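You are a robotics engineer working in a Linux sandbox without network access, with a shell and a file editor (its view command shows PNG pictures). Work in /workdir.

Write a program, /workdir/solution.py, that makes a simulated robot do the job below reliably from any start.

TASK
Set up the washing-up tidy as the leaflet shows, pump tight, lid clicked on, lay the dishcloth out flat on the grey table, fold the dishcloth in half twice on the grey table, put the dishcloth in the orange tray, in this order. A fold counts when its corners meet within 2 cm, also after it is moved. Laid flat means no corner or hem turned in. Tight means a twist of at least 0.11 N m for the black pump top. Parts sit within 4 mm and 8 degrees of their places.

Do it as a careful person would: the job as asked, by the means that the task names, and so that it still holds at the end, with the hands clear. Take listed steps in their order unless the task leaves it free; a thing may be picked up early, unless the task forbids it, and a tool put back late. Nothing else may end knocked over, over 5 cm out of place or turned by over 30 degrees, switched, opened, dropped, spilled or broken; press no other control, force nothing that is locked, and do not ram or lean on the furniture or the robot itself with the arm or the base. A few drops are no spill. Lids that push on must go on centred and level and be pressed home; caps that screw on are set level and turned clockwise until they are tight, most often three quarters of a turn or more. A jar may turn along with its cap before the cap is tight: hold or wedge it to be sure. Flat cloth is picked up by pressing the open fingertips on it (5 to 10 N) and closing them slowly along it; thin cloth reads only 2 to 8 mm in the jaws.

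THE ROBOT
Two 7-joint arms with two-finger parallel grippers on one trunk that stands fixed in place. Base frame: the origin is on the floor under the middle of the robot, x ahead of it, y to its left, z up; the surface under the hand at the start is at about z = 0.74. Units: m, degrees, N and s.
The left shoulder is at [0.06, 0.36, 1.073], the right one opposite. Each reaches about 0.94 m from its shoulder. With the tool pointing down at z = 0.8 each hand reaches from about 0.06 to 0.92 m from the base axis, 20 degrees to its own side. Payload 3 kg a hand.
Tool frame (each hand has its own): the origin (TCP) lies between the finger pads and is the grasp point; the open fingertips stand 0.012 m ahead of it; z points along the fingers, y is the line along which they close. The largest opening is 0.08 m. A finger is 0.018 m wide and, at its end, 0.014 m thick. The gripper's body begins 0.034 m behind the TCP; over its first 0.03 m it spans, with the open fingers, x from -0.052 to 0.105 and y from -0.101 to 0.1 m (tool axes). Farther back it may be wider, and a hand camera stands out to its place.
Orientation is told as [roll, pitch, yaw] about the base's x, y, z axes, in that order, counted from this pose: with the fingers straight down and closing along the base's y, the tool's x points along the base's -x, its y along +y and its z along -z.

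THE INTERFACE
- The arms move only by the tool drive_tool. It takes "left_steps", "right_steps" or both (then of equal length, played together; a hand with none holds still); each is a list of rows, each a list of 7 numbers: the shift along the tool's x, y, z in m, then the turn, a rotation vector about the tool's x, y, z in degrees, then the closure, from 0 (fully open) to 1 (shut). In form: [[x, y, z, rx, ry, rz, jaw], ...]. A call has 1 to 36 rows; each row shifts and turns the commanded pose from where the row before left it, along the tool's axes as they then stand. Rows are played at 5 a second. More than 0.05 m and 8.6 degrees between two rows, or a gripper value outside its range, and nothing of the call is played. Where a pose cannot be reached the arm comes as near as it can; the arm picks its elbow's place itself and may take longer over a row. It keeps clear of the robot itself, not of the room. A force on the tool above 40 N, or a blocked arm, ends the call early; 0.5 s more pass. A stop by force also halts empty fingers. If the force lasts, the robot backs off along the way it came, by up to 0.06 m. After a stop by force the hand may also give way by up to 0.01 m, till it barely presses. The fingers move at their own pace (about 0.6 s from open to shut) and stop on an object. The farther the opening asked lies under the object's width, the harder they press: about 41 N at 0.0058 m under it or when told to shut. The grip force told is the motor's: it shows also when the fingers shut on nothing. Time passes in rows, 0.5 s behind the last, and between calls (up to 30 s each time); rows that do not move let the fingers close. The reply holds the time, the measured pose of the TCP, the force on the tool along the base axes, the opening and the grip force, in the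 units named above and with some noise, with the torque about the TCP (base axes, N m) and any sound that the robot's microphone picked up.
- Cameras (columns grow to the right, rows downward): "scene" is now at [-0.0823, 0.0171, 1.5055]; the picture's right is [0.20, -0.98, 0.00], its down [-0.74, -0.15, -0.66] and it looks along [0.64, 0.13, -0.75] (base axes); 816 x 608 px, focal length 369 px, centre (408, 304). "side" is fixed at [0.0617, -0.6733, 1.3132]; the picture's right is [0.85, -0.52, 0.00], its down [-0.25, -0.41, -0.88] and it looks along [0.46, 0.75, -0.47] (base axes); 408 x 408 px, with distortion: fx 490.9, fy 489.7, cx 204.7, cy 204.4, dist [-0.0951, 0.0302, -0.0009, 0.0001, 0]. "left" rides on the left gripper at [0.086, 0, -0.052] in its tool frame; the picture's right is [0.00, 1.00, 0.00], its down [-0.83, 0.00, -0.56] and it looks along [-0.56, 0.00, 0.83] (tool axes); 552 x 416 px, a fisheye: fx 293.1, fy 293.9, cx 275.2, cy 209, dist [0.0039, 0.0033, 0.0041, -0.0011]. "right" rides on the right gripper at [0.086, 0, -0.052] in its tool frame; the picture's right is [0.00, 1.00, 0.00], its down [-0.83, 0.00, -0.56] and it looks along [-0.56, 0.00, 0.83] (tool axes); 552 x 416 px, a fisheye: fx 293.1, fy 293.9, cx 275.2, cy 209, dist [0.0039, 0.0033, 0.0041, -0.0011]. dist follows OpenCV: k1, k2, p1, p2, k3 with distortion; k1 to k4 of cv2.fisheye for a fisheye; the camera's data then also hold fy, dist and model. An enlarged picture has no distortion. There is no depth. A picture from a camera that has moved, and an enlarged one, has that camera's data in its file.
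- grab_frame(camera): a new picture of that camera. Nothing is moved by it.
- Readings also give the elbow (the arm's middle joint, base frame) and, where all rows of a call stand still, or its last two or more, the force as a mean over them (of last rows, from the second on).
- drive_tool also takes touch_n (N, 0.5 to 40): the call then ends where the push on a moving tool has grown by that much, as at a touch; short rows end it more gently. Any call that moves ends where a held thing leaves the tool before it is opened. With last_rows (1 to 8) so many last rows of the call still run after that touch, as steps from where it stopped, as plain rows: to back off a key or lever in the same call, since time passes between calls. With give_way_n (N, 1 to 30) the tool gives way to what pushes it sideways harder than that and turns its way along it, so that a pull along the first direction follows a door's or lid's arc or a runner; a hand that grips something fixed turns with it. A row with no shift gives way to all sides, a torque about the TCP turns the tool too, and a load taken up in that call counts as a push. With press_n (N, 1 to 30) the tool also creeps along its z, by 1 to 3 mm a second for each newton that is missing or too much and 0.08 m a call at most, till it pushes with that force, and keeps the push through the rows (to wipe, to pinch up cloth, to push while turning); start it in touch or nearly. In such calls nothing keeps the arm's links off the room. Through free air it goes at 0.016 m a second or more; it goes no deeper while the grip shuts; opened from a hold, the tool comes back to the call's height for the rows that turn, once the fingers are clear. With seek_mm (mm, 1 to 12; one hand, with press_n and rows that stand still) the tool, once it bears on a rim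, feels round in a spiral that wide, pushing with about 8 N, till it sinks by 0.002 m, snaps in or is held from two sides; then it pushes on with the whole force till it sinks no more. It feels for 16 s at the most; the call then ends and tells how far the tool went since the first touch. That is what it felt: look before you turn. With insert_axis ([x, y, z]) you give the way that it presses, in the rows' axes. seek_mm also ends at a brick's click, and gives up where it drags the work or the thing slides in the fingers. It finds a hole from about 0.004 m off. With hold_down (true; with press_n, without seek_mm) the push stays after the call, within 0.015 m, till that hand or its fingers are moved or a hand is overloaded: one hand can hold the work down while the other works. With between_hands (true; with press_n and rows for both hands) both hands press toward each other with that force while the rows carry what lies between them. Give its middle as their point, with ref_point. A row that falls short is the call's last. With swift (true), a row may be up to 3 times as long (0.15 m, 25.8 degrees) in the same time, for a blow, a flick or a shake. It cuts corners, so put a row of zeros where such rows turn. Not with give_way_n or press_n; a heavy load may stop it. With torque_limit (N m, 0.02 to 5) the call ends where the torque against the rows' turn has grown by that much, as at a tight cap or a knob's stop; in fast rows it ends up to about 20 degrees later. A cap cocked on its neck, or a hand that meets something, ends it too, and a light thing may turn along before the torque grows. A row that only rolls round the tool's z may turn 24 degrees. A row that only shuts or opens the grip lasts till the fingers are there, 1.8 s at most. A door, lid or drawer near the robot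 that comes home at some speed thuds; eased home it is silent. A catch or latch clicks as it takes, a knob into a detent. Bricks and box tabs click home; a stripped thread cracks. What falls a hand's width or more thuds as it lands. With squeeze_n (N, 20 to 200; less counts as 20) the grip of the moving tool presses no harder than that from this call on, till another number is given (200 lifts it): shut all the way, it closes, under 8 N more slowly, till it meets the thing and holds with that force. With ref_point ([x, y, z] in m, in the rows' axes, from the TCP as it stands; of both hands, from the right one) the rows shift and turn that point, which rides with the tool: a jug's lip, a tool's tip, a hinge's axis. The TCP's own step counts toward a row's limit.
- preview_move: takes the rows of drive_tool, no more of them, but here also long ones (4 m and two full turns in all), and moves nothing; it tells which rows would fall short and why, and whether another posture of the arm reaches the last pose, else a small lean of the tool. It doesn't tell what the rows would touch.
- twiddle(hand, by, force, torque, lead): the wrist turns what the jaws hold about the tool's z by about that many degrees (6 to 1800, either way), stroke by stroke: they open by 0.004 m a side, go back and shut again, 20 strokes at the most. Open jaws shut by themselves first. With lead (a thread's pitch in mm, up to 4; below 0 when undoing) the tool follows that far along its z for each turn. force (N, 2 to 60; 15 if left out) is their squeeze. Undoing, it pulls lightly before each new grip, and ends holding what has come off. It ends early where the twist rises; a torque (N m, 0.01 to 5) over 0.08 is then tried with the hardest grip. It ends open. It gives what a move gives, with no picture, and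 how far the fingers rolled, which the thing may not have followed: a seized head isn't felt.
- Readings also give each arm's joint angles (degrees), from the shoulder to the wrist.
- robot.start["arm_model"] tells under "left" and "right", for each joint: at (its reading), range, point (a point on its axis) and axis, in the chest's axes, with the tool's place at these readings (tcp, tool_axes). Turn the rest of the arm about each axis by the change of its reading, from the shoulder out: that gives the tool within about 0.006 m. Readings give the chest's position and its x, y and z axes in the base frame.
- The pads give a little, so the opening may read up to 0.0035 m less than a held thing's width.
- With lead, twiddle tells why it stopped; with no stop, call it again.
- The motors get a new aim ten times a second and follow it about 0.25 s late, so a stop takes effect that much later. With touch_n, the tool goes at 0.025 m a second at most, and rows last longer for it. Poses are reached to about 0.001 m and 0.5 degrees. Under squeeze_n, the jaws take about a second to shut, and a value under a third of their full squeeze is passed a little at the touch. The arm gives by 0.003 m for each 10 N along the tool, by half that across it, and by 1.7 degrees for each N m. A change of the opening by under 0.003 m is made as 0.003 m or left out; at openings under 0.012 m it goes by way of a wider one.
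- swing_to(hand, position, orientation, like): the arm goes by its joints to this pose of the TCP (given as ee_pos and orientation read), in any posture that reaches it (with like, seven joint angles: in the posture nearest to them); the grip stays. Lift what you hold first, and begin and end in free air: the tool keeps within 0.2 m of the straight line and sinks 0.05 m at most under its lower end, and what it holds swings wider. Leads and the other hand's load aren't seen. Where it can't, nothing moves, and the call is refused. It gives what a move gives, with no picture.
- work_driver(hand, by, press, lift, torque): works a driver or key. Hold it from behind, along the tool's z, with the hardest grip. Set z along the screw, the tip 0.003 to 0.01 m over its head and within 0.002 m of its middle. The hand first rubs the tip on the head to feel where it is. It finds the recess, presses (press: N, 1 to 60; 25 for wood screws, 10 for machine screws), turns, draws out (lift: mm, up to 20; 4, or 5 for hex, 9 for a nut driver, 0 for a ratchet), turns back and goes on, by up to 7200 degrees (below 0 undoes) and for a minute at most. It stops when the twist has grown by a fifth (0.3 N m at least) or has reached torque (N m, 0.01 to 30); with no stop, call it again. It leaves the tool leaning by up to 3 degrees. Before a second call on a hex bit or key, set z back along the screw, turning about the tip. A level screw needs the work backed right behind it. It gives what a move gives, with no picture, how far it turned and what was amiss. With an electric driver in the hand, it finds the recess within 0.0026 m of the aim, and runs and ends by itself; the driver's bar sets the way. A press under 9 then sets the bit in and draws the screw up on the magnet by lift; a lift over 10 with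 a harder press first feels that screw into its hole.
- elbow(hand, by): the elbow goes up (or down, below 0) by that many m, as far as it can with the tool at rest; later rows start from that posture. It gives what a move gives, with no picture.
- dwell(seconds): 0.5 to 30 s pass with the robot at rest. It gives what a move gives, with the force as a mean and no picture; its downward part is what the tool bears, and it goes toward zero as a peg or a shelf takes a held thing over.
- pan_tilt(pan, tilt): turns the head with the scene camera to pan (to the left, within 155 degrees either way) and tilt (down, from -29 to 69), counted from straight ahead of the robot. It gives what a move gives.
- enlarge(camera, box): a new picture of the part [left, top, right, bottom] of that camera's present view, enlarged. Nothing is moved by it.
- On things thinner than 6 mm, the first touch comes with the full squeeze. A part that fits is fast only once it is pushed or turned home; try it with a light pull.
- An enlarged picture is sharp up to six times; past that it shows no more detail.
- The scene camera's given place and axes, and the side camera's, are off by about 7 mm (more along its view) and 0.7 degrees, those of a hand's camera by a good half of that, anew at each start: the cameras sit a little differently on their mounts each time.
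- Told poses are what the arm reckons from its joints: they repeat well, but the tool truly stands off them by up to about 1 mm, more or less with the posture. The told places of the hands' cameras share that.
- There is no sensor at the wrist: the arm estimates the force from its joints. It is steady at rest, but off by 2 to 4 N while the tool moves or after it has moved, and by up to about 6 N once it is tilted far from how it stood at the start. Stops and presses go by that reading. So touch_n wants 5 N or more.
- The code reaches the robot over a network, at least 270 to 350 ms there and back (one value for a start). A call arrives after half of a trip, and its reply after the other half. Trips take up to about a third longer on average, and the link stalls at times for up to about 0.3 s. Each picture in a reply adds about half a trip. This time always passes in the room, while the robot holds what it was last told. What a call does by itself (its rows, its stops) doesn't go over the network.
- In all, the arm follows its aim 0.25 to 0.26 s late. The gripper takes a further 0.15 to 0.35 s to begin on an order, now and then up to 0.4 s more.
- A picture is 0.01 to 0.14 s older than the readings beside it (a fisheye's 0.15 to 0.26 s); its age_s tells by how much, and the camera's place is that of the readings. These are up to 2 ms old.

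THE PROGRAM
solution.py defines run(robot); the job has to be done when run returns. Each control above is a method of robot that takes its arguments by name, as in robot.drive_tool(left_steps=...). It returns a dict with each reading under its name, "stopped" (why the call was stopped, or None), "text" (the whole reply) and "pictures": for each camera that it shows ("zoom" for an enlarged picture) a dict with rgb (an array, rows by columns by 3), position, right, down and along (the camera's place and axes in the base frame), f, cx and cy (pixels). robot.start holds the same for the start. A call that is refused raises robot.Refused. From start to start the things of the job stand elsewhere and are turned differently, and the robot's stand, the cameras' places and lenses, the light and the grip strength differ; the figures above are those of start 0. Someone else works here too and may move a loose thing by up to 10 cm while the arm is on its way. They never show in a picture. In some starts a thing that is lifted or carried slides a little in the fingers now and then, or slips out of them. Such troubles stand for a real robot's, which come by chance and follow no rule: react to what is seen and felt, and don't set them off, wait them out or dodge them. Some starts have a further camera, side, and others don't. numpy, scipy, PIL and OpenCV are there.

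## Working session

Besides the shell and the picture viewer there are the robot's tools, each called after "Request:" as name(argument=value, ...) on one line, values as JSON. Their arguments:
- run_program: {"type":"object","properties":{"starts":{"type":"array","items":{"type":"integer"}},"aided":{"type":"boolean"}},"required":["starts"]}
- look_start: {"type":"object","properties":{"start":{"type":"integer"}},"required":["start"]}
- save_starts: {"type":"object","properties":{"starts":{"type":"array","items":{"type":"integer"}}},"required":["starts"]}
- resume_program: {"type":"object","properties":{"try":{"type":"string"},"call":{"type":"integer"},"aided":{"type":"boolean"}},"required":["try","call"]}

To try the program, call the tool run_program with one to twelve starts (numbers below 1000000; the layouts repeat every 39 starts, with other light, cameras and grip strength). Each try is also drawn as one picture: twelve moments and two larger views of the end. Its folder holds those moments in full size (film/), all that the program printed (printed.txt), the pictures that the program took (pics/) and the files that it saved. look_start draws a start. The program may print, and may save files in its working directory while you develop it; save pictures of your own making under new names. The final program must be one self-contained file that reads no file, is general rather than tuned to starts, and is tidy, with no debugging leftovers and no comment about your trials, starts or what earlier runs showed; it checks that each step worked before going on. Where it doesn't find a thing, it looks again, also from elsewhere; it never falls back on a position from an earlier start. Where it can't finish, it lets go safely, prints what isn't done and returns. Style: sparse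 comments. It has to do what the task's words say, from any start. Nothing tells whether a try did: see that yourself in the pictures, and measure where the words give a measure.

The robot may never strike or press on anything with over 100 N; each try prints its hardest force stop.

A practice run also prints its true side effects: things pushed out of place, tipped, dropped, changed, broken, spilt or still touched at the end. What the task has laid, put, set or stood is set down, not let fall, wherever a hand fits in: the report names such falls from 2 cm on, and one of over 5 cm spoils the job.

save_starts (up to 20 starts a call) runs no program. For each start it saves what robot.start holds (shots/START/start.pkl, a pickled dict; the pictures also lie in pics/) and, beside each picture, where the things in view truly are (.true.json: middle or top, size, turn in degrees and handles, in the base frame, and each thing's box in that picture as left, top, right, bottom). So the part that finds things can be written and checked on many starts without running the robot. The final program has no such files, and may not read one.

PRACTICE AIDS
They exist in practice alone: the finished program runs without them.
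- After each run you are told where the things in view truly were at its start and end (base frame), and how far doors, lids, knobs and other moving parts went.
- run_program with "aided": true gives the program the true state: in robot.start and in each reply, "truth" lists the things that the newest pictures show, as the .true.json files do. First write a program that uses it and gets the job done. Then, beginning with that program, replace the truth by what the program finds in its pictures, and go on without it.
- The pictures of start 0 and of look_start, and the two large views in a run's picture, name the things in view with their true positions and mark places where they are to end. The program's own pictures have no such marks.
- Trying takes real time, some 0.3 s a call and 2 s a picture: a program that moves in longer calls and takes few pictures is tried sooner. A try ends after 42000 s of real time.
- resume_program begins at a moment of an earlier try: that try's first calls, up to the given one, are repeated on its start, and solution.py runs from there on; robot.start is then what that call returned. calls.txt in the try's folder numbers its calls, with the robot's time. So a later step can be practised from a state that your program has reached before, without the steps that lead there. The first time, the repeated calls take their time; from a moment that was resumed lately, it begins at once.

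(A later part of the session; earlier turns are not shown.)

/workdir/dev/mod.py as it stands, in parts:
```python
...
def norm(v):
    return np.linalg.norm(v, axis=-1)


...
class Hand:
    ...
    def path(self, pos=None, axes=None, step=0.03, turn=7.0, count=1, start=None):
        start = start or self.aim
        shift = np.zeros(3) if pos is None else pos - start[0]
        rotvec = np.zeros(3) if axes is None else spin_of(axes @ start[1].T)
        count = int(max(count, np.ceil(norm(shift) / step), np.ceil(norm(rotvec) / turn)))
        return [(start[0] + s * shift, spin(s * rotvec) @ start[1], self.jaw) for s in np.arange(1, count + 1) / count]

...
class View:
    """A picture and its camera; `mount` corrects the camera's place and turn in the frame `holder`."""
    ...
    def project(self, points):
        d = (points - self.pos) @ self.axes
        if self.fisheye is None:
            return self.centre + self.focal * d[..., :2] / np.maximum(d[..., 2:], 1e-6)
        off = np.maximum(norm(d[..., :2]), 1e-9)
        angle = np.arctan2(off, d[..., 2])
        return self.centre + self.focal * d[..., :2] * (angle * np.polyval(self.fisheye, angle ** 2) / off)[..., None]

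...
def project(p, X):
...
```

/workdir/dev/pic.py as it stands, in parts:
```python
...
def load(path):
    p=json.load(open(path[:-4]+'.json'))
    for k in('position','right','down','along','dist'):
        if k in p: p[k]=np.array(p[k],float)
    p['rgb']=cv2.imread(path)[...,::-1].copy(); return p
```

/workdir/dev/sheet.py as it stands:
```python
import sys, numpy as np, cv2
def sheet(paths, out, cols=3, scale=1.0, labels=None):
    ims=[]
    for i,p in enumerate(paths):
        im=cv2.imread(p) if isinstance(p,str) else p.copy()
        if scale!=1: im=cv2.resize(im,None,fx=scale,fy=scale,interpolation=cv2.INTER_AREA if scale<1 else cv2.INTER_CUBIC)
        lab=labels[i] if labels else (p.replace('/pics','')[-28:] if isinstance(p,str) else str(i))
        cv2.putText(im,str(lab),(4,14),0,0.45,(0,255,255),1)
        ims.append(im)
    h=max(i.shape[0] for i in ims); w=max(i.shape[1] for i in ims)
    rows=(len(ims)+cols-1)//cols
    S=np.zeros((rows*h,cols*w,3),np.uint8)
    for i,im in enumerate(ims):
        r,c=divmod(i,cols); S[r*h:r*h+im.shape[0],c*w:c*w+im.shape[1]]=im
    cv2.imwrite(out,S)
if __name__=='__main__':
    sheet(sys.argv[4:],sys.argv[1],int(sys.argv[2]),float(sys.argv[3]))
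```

View /workdir/dev/v/a.png

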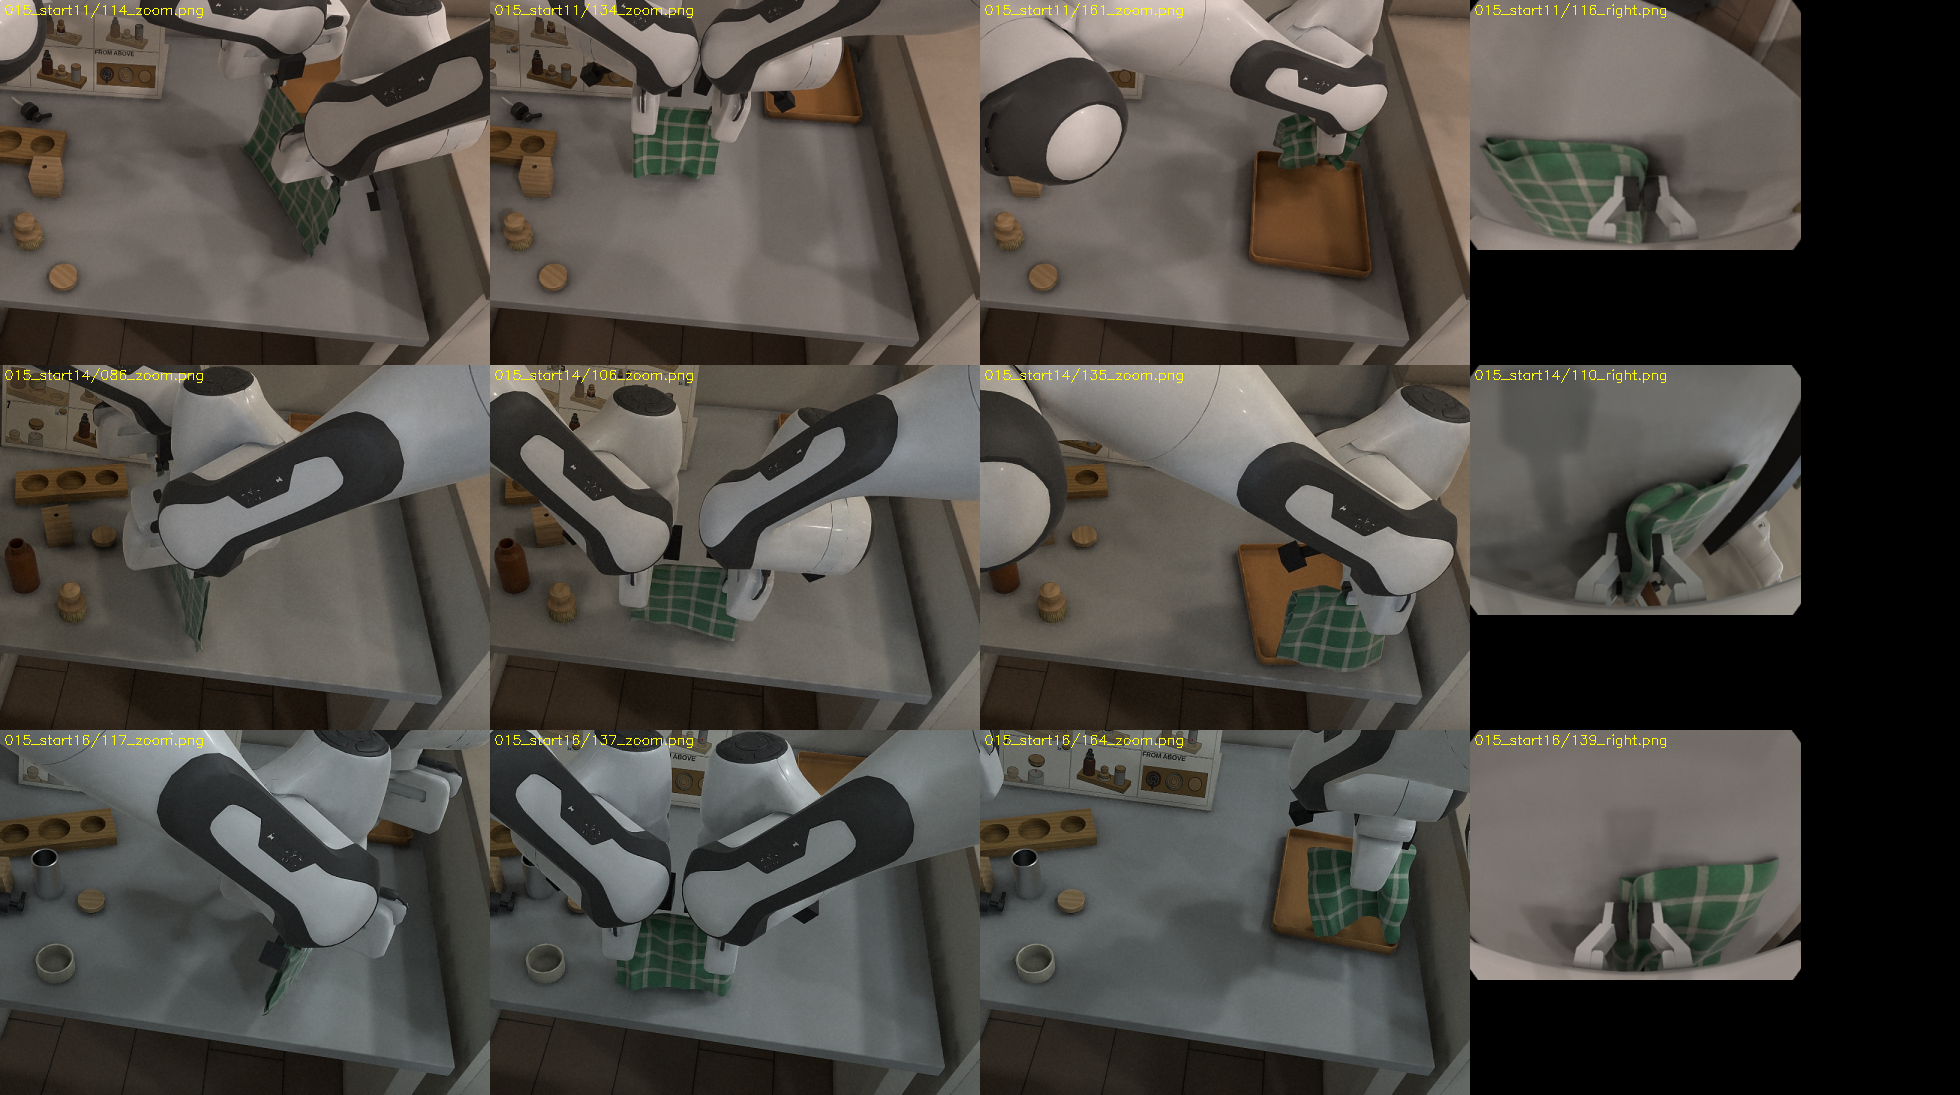

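```bash
cd /workdir/runs; for s in 7 10; do grep -n 'CLOTH\|pinch\|HELD' 015_start$s/log.txt | sed -e "s/{.*//; s/,//g" | cut -c1-135 | head -24; ls 015_start$s/pics/*.png | xargs -n1 basename | tr '\n' ' '; echo; done; cat 015_start7/pics/$(ls 015_start7/pics | grep zoom.json | head -1); python3 - <<'E'
import pickle
f=open('/workdir/runs/015_start7/rec.pkl','rb')
while 1:
    c,a,r=pickle.load(f)
    if c=='enlarge':
        print([t for t in r['truth'] if t['name']=='dishcloth']); break
E
```

```text
17:CLOTH pass0 [[0.61 0.084 0.741] [0.593 0.035 0.759] [0.609 -0.004 0.741] [0.717 0.128 0.741]] 0.26 0.8 
23:   pinch right [0.6198 0.0248 0.743 ] dir 158 [-90.   0. -15.   0.] yaw 68 [ 35.  30.  -1. 116.  23.  24. -54.]
25:   pinch left [0.7151 0.1309 0.743 ] dir -139 [ 90.  -12.5   0.    0. ] yaw -61 [ 17.  43.  -0.  87.   0.  49. -45.]
32:   HELD [('l' 0.0032) ('r' 0.0077)]
39:CLOTH hang [[0.454 -0.045 0.862] [0.429 -0.12 1.079] [0.474 -0.134 1.089] [0.441 0.096 1.092]] 0.18 1.122 
43:CLOTH laid [[0.58 -0.013 0.742] [0.687 -0.132 0.76] [0.734 -0.149 0.766] [0.7 0.079 0.767]] 0.43 0.799 
57:CLOTH pass1 [[0.582 -0.016 0.742] [0.676 -0.152 0.763] [0.754 -0.137 0.741] [0.719 0.098 0.741]] 0.52 0.785 
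63:   pinch right [ 0.7317 -0.1213  0.743 ] dir 233 [-90.   0.   0.   0.] yaw 143 [  15.   42.    2.   90.   -2.   48. -125.]
65:   pinch left [0.7189 0.0957 0.743 ] dir -129 [90.  0.  0.  0.] yaw -39 [ 17.  41.   2.  92.  -2.  47. -20.]
72:   HELD [('l' 0.0029) ('r' 0.002)]
78:CLOTH hang [[0.425 0.108 0.804] [0.406 -0.147 0.844] [0.451 -0.131 1.085] [0.441 0.104 1.088]] 0.15 1.114 
82:CLOTH laid [[0.388 0.103 0.741] [0.426 -0.164 0.758] [0.711 -0.146 0.761] [0.699 0.089 0.763]] 0.9 0.791 
92:CLOTH pass2 [[0.397 0.111 0.741] [0.432 -0.155 0.758] [0.74 -0.132 0.741] [0.711 0.099 0.741]] 0.95 0.758 
98:   pinch right [ 0.4412 -0.1474  0.743 ] dir 57 [90.  0.  0.  0.] yaw 147 [  78.    8.  -51.  152.   17.   24. -135.]
100:   pinch left [0.423  0.0885 0.743 ] dir 44 [90.  0.  0.  0.] yaw 134 [ -21.   10.   51.  150.  -20.   24. -179.]
105:   HELD [('l' 0.0023) ('r' 0.002)]
111:CLOTH hang [[0.65 0.125 1.093] [0.678 -0.12 1.114] [0.702 -0.12 0.788] [0.706 0.115 0.821]] 0.16 1.114 
115:CLOTH laid [[0.37 0.11 0.768] [0.395 -0.133 0.79] [0.708 -0.142 0.741] [0.678 0.098 0.741]] 0.92 0.79 
125:CLOTH pass3 [[0.358 0.114 0.748] [0.372 -0.15 0.762] [0.699 -0.151 0.741] [0.677 0.089 0.741]] 0.98 0.762 
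130:   pinch right [ 0.5365 -0.1357  0.74  ] dir 182 [-90.   0.   0.   0.] yaw 92 [ 23.  16.  -2. 135.   2.  29. -72.]
132:   pinch left [0.5294 0.1023 0.74  ] dir 182 [90.  0.  0.  0.] yaw -88 [-14.  21.  37. 133. -24.  32. -46.]
139:   HELD [('r' 0.0025) ('l' 0.0022)]
142:CLOTH hang [[0.683 -0.052 0.746] [0.43 -0.129 0.764] [0.444 -0.17 0.768] [0.664 -0.064 0.785]] 0.08 0.926 
146:CLOTH laid [[0.678 -0.047 0.741] [0.414 -0.121 0.741] [0.423 -0.122 0.742] [0.647 -0.028 0.742]] 0.48 0.763 
000_left.png 000_right.png 000_scene.png 000_side.png 003_scene.png 018_zoom.png 034_zoom.png 037_left.png 038_right.png 045_left.png 046_right.png 051_zoom.png 066_zoom.png 068_left.png 069_right.png 073_left.png 074_right.png 079_zoom.png 092_zoom.png 095_left.png 096_right.png 100_left.png 101_right.png 106_zoom.png 117_zoom.png 119_right.png 120_left.png 126_zoom.png 137_zoom.png 139_right.png 140_left.png 146_zoom.png 165_zoom.png 167_left.png 173_zoom.png 
15:CLOTH pass0 [[0.524 0.119 0.741] [0.516 0.036 0.773] [0.576 0.04 0.741] [0.58 0.194 0.751]] 0.3 0.805 
21:   pinch right [0.5348 0.062  0.743 ] dir 26 [ 90.  -12.5  15.    0. ] yaw 104 [  6.  30.  32. 122.  -3.  28. -68.]
23:   pinch left [0.6126 0.2028 0.743 ] dir -38 [-90.   0.   0.   0.] yaw -128 [  11.   25.    1.  120.   -1.   35. -115.]
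28:   HELD [('l' 0.0035) ('r' 0.0)]
34:CLOTH pass1 [[0.513 0.121 0.741] [0.532 0.013 0.741] [0.61 0.014 0.741] [0.601 0.2 0.749]] 0.36 0.779 
40:   pinch right [0.6132 0.0465 0.743 ] dir 168 [-90.   0. -15.   0.] yaw 78 [ 32.  33.   1. 109.  22.  29. -64.]
42:   pinch left [0.6202 0.2    0.743 ] dir -176 [90.  0.  0.  0.] yaw -86 [ 12.  24.   1. 122.  -1.  34. -73.]
47:   HELD [('l' 0.0023) ('r' 0.0023)]
54:CLOTH hang [[0.435 0.117 0.794] [0.448 -0.126 0.812] [0.444 -0.129 1.108] [0.417 0.096 1.101]] 0.1 1.114 
58:CLOTH laid [[0.369 0.138 0.741] [0.379 -0.137 0.741] [0.672 -0.142 0.785] [0.646 0.081 0.777]] 0.82 0.79 
70:CLOTH pass2 [[0.398 0.149 0.741] [0.379 -0.125 0.741] [0.693 -0.159 0.748] [0.65 0.085 0.743]] 0.89 0.759 
76:   pinch right [ 0.3947 -0.1087  0.743 ] dir 46 [90.  0.  0.  0.] yaw 136 [  96.    3.  -62.  158.    8.   21. -109.]
78:   pinch left [0.419  0.1189 0.743 ] dir 33 [-90.   0.   0.   0.] yaw -57 [-30.   8.  56. 153. -18.  23. -15.]
85:   HELD [('l' 0.0027) ('r' 0.0023)]
91:CLOTH hang [[0.652 0.126 1.102] [0.676 -0.119 1.079] [0.735 -0.132 0.799] [0.706 0.116 0.818]] 0.16 1.104 
95:CLOTH laid [[0.351 0.108 0.777] [0.378 -0.133 0.755] [0.687 -0.149 0.747] [0.661 0.103 0.757]] 0.9 0.779 
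105:CLOTH pass3 [[0.333 0.107 0.752] [0.343 -0.164 0.741] [0.675 -0.156 0.748] [0.656 0.095 0.757]] 0.98 0.757 
110:   pinch right [ 0.5094 -0.138   0.74  ] dir 181 [-90.   0.   0.   0.] yaw 91 [ 23.  13.  -1. 140.   1.  27. -70.]
112:   pinch left [0.5046 0.0911 0.74  ] dir 181 [90.  0.  0.  0.] yaw -89 [-14.  19.  39. 137. -24.  30. -45.]
117:   HELD [('r' 0.0023) ('l' 0.0027)]
120:CLOTH hang [[0.679 -0.058 0.752] [0.418 -0.142 0.755] [0.418 -0.155 0.753] [0.662 -0.084 0.763]] 0.07 0.92 
124:CLOTH laid [[0.672 -0.035 0.742] [0.412 -0.129 0.746] [0.41 -0.136 0.753] [0.643 -0.042 0.759]] 0.49 0.763 
130:CLOTH fold1 [[0.672 -0.035 0.742] [0.412 -0.129 0.746] [0.411 -0.136 0.753] [0.643 -0.042 0.759]] 0.51 0.759 
135:   pinch right [ 0.5372 -0.0712  0.74  ] dir 200 [-90.   0.   0.   0.] yaw 110 [ -6.  25.  32. 126. -24.  35. -67.]
000_left.png 000_right.png 000_scene.png 000_side.png 003_scene.png 015_zoom.png 031_zoom.png 046_zoom.png 049_left.png 050_right.png 055_left.png 056_right.png 061_zoom.png 075_zoom.png 077_left.png 079_right.png 082_left.png 084_right.png 089_zoom.png 099_zoom.png 101_right.png 102_left.png 108_zoom.png 120_zoom.png 122_right.png 123_left.png 129_zoom.png 147_zoom.png 149_left.png 155_zoom.png 
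{"position": [0.6335, 0.0759, 1.1921], "right": [0.9672, 0.2539, 0.0003], "down": [0.2482, -0.9457, 0.2099], "along": [0.0535, -0.2031, -0.9777], "f": 352.4, "cx": 276.2, "cy": 390.5, "age_s": 0.228}[{'name': 'dishcloth', 'centre': [0.633, 0.075, 0.758], 'corners': [[0.728, 0.139, 0.753], [0.573, 0.137, 0.745], [0.58, 0.017, 0.742], [0.724, 0.025, 0.746]], 'top_z': 0.8, 'own_corners': [[0.61, 0.084, 0.741], [0.593, 0.035, 0.759], [0.609, -0.004, 0.741], [0.717, 0.128, 0.741]], 'lies_open': 0.26}]
```

```bash
cd /workdir/runs; python3 - <<'E'
import cv2,sys
sys.path.insert(0,'/workdir/dev')
from sheet import sheet
ims=[];lab=[]
for s,ts,zs in((7,(1,2,3,4),('066','092')),(10,(1,2,3,4),('046','075'))):
    for t in ts: ims.append(cv2.imread(f'015_start{s}/top0{t}.png')); lab.append('')
for s,zs in((7,('066','092')),(10,('046','075'))):
    for z in zs: ims.append(cv2.imread(f'015_start{s}/pics/{z}_zoom.png')[60:520,200:660]); lab.append(f'{s} {z}')
sheet(ims,'/workdir/dev/v/a.png',4,1.0,lab)
E
```

```text
(no output)
```

View /workdir/dev/v/a.png

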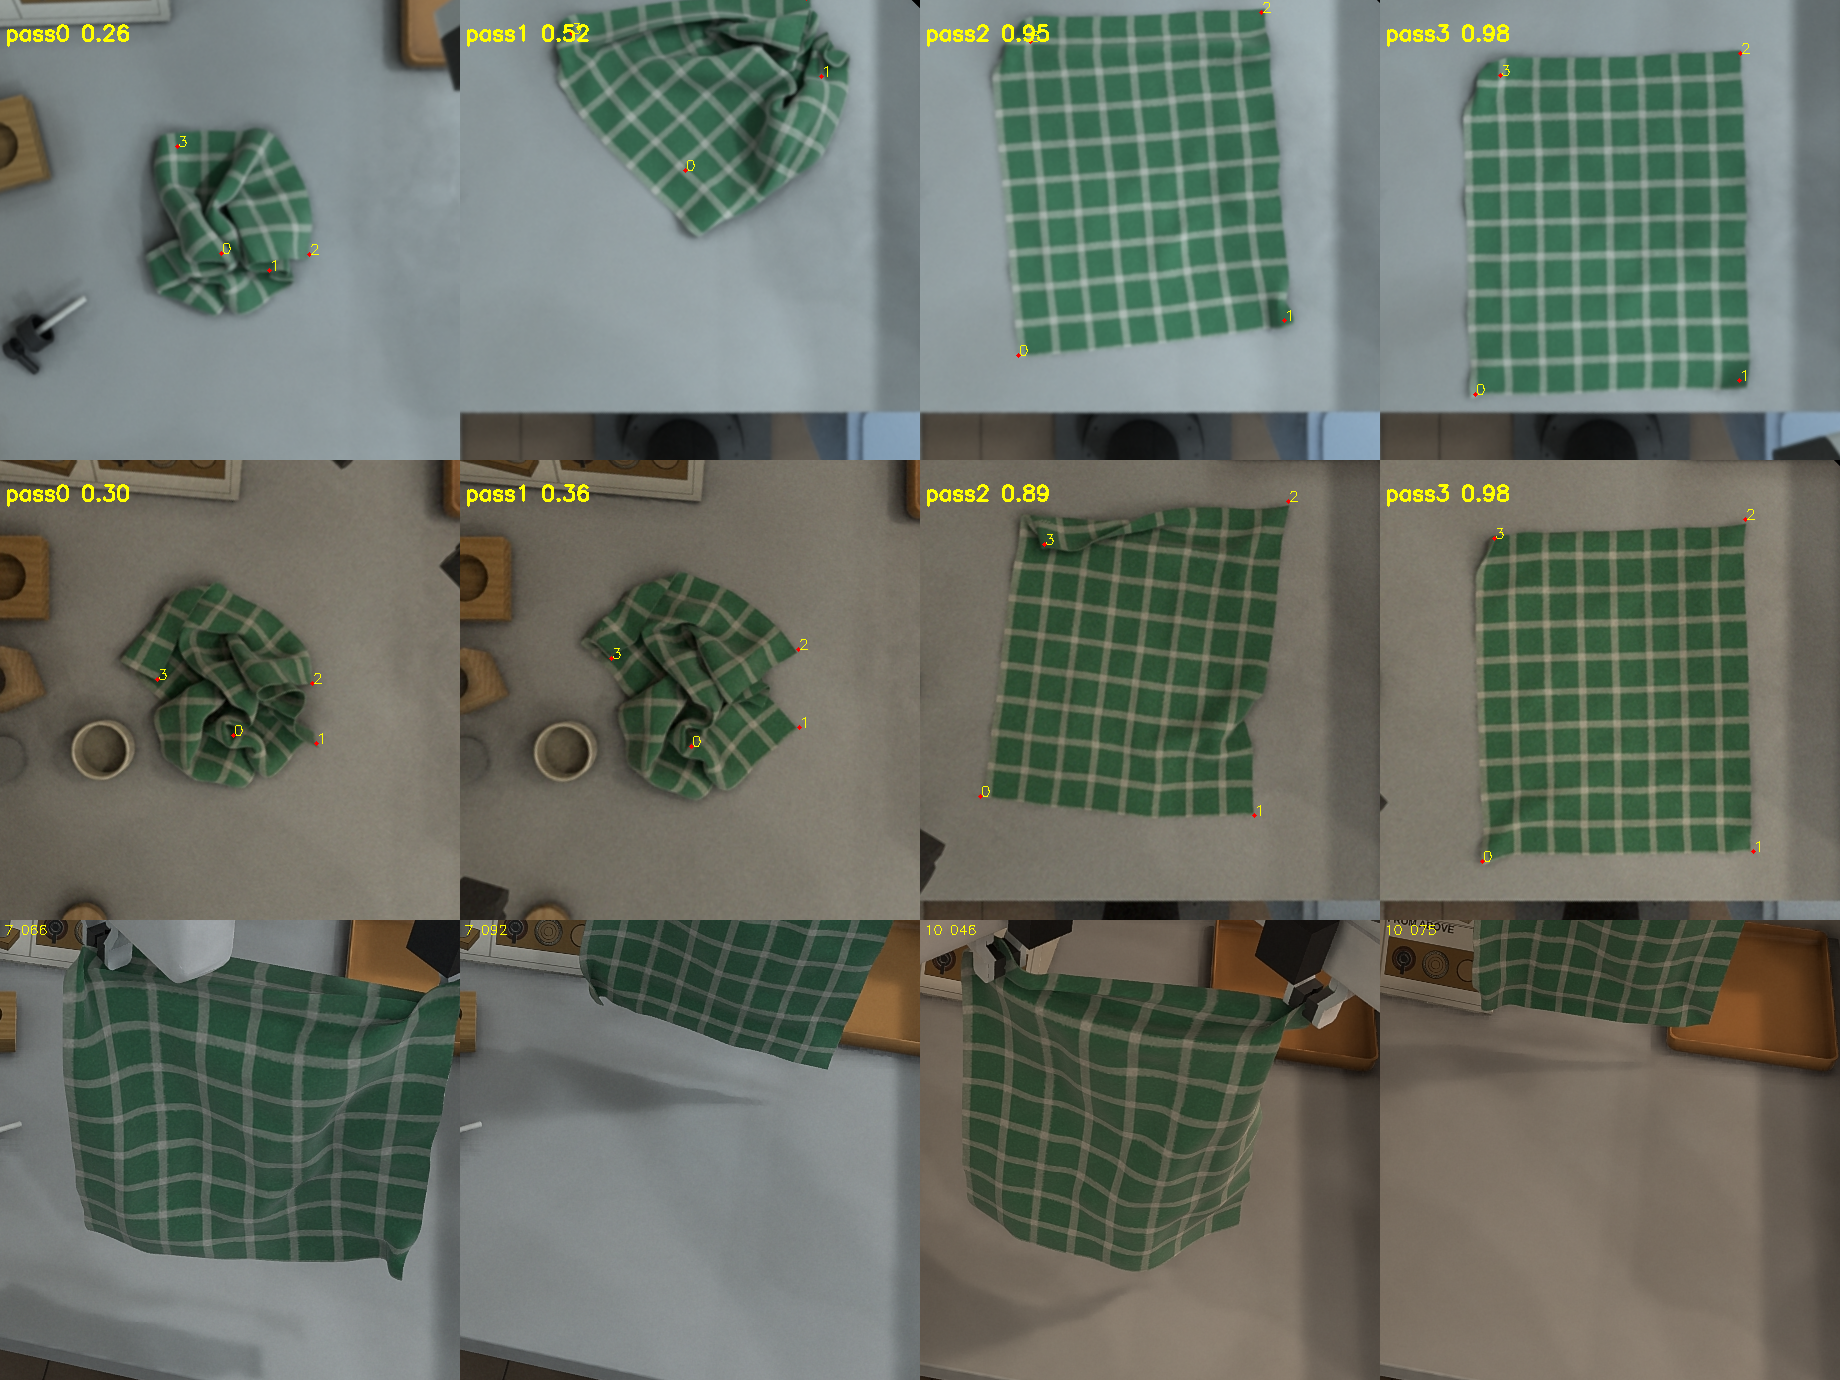

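```bash
cd /workdir/runs; python3 ../dev/sheet.py ../dev/v/a.png 5 0.8 015_start9/top0[1-5].png 015_start0/top0[1-5].png 015_start12/top0[1-5].png 015_start15/top0[1-5].png
```

```text
(no output)
```

View /workdir/dev/v/a.png

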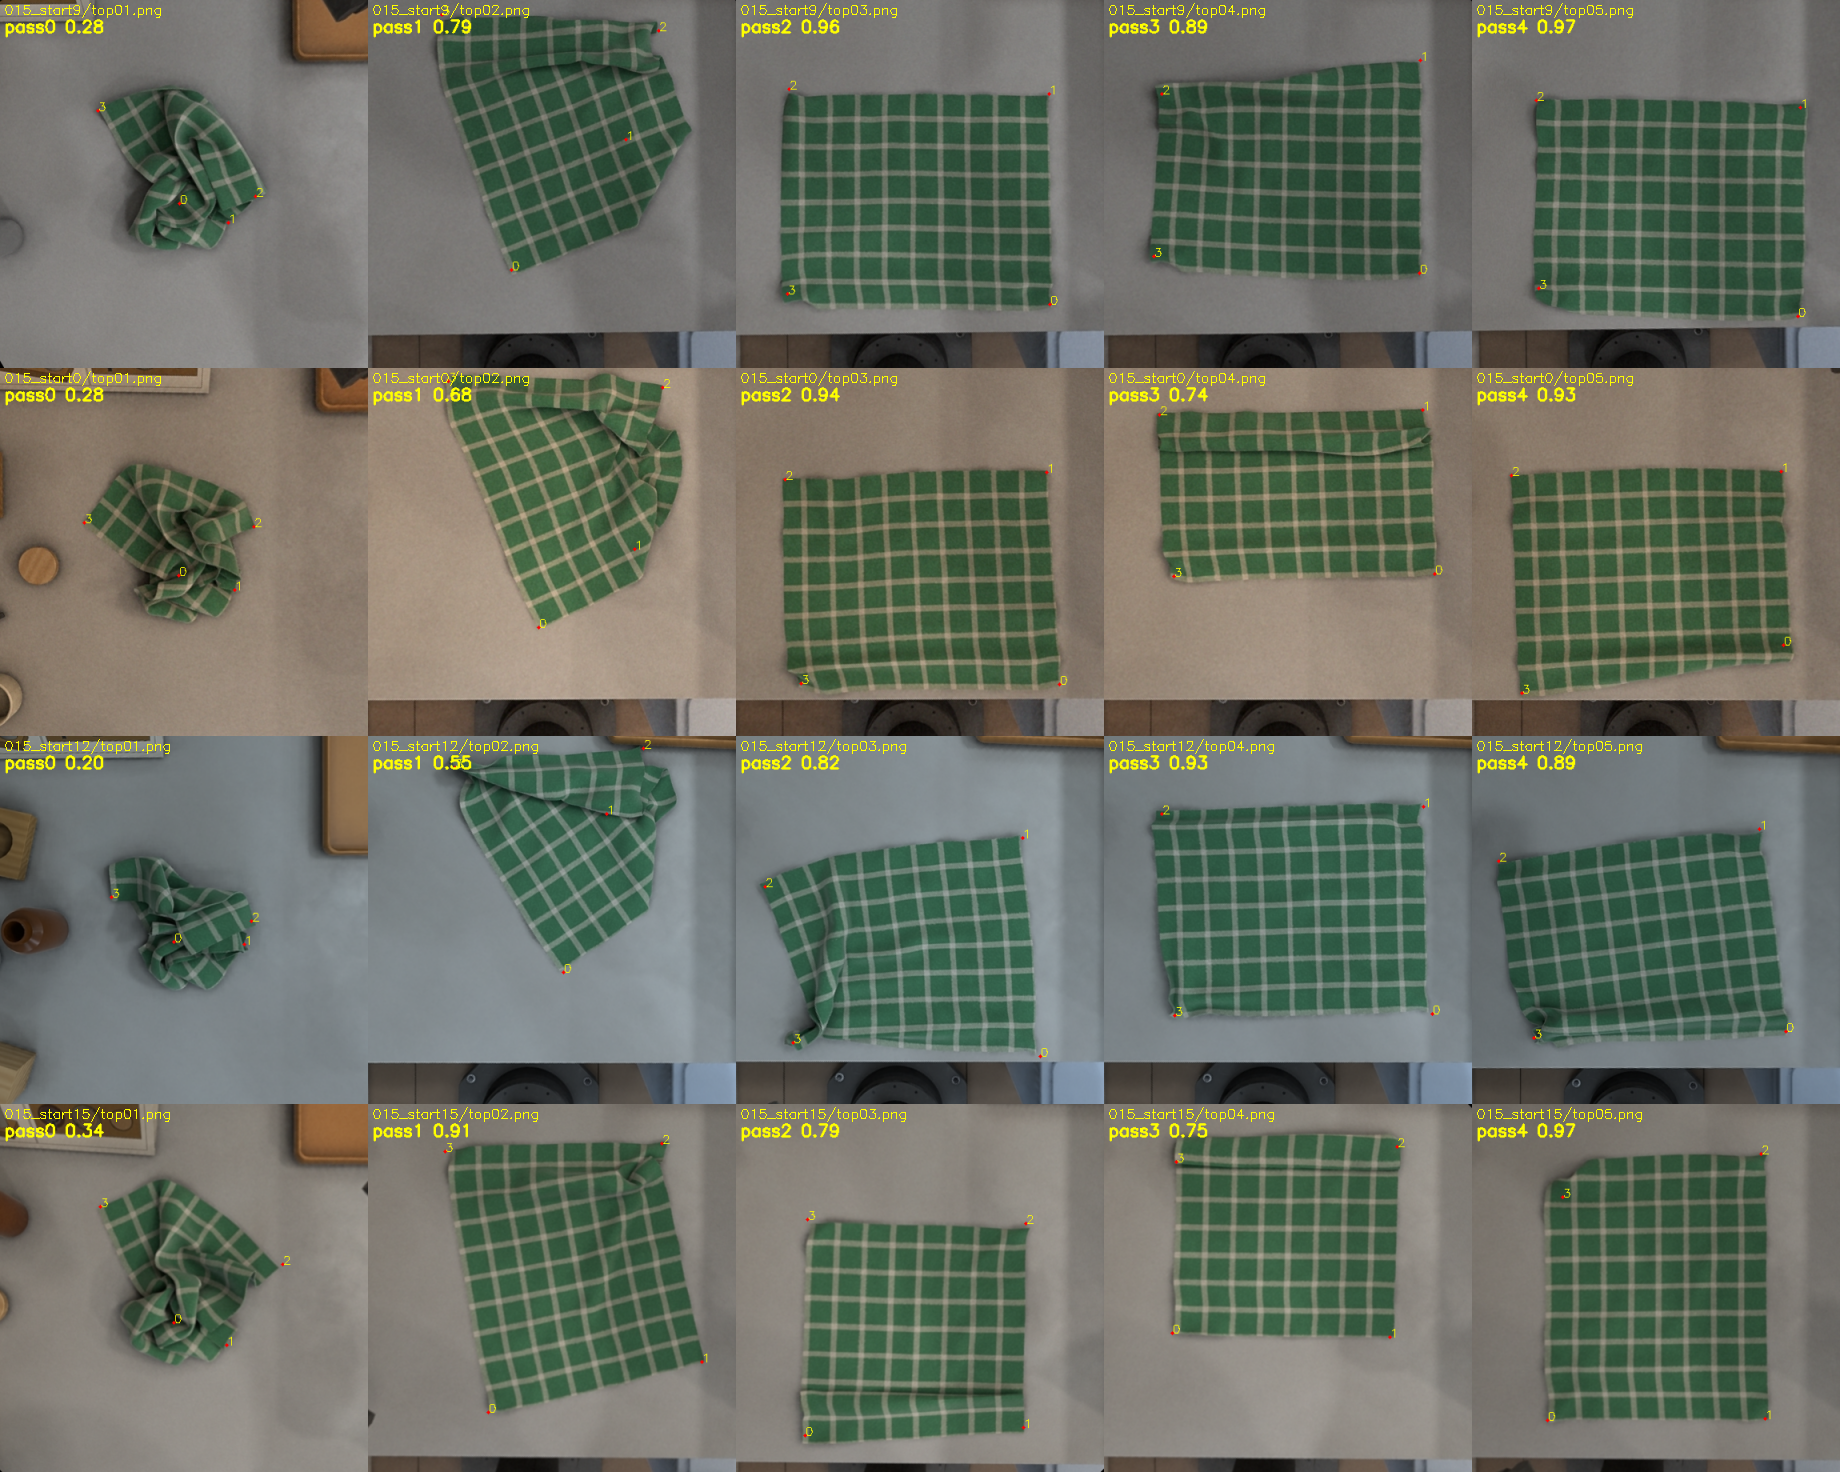

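```bash
cd /workdir/runs; python3 - <<'E'
import cv2,sys,glob,pickle,numpy as np
sys.path.insert(0,'/workdir/dev')
from sheet import sheet
import mod,pic
ims=[];lab=[]
def recs(d):
    f=open(d+'/rec.pkl','rb');R=[]
    while 1:
        try:R.append(pickle.load(f))
        except EOFError: return R
for s,c,rng in((7,1,(66,117)),(7,3,(66,117)),(9,3,(60,150)),(15,3,(80,150)),(10,3,(55,101))):
    d=f'015_start{s}'
    R=[r for r in recs(d) if r[0] in('enlarge','grab_frame')]
    P=[p for p in sorted(glob.glob(d+'/pics/*.png')) if '/000_' not in p]
    cand=[]
    for r,p in zip(R,P):
        n=int(p.split('/')[-1][:3])
        T=[t for t in r[2].get('truth',[]) if t['name']=='dishcloth']
        if not T or not rng[0]<=n<=rng[1]: continue
        C=np.array(T[0]['own_corners'][c]); v=mod.View(pic.load(p)); uv=v.project(C); dist=np.linalg.norm(C-v.pos)
        h,w=v.rgb.shape[:2]
        if not(20<uv[0]<w-20 and 20<uv[1]<h-20): continue
        k=v.focal[0]/dist*0.05
        M=np.array([[k/130,0,uv[0]-k],[0,k/130,uv[1]-k]])
        im=cv2.warpAffine(v.rgb[...,::-1].astype(np.uint8),M,(260,260),flags=cv2.INTER_CUBIC|cv2.WARP_INVERSE_MAP)
        im=np.clip(im*1.6,0,255).astype(np.uint8); cv2.circle(im,(130,130),2,(0,0,255),-1)
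        cand.append((n,im,f'{s} c{c} {p[-13:-4]} z{C[2]:.3f}'))
    cand=cand[-7:]
    while len(cand)<7: cand.append((0,np.zeros((260,260,3),np.uint8),''))
    ims+=[c[1] for c in cand]; lab+=[c[2] for c in cand]
sheet(ims,'/workdir/dev/v/a.png',7,1.0,lab)
E
```

```text
(no output)
```

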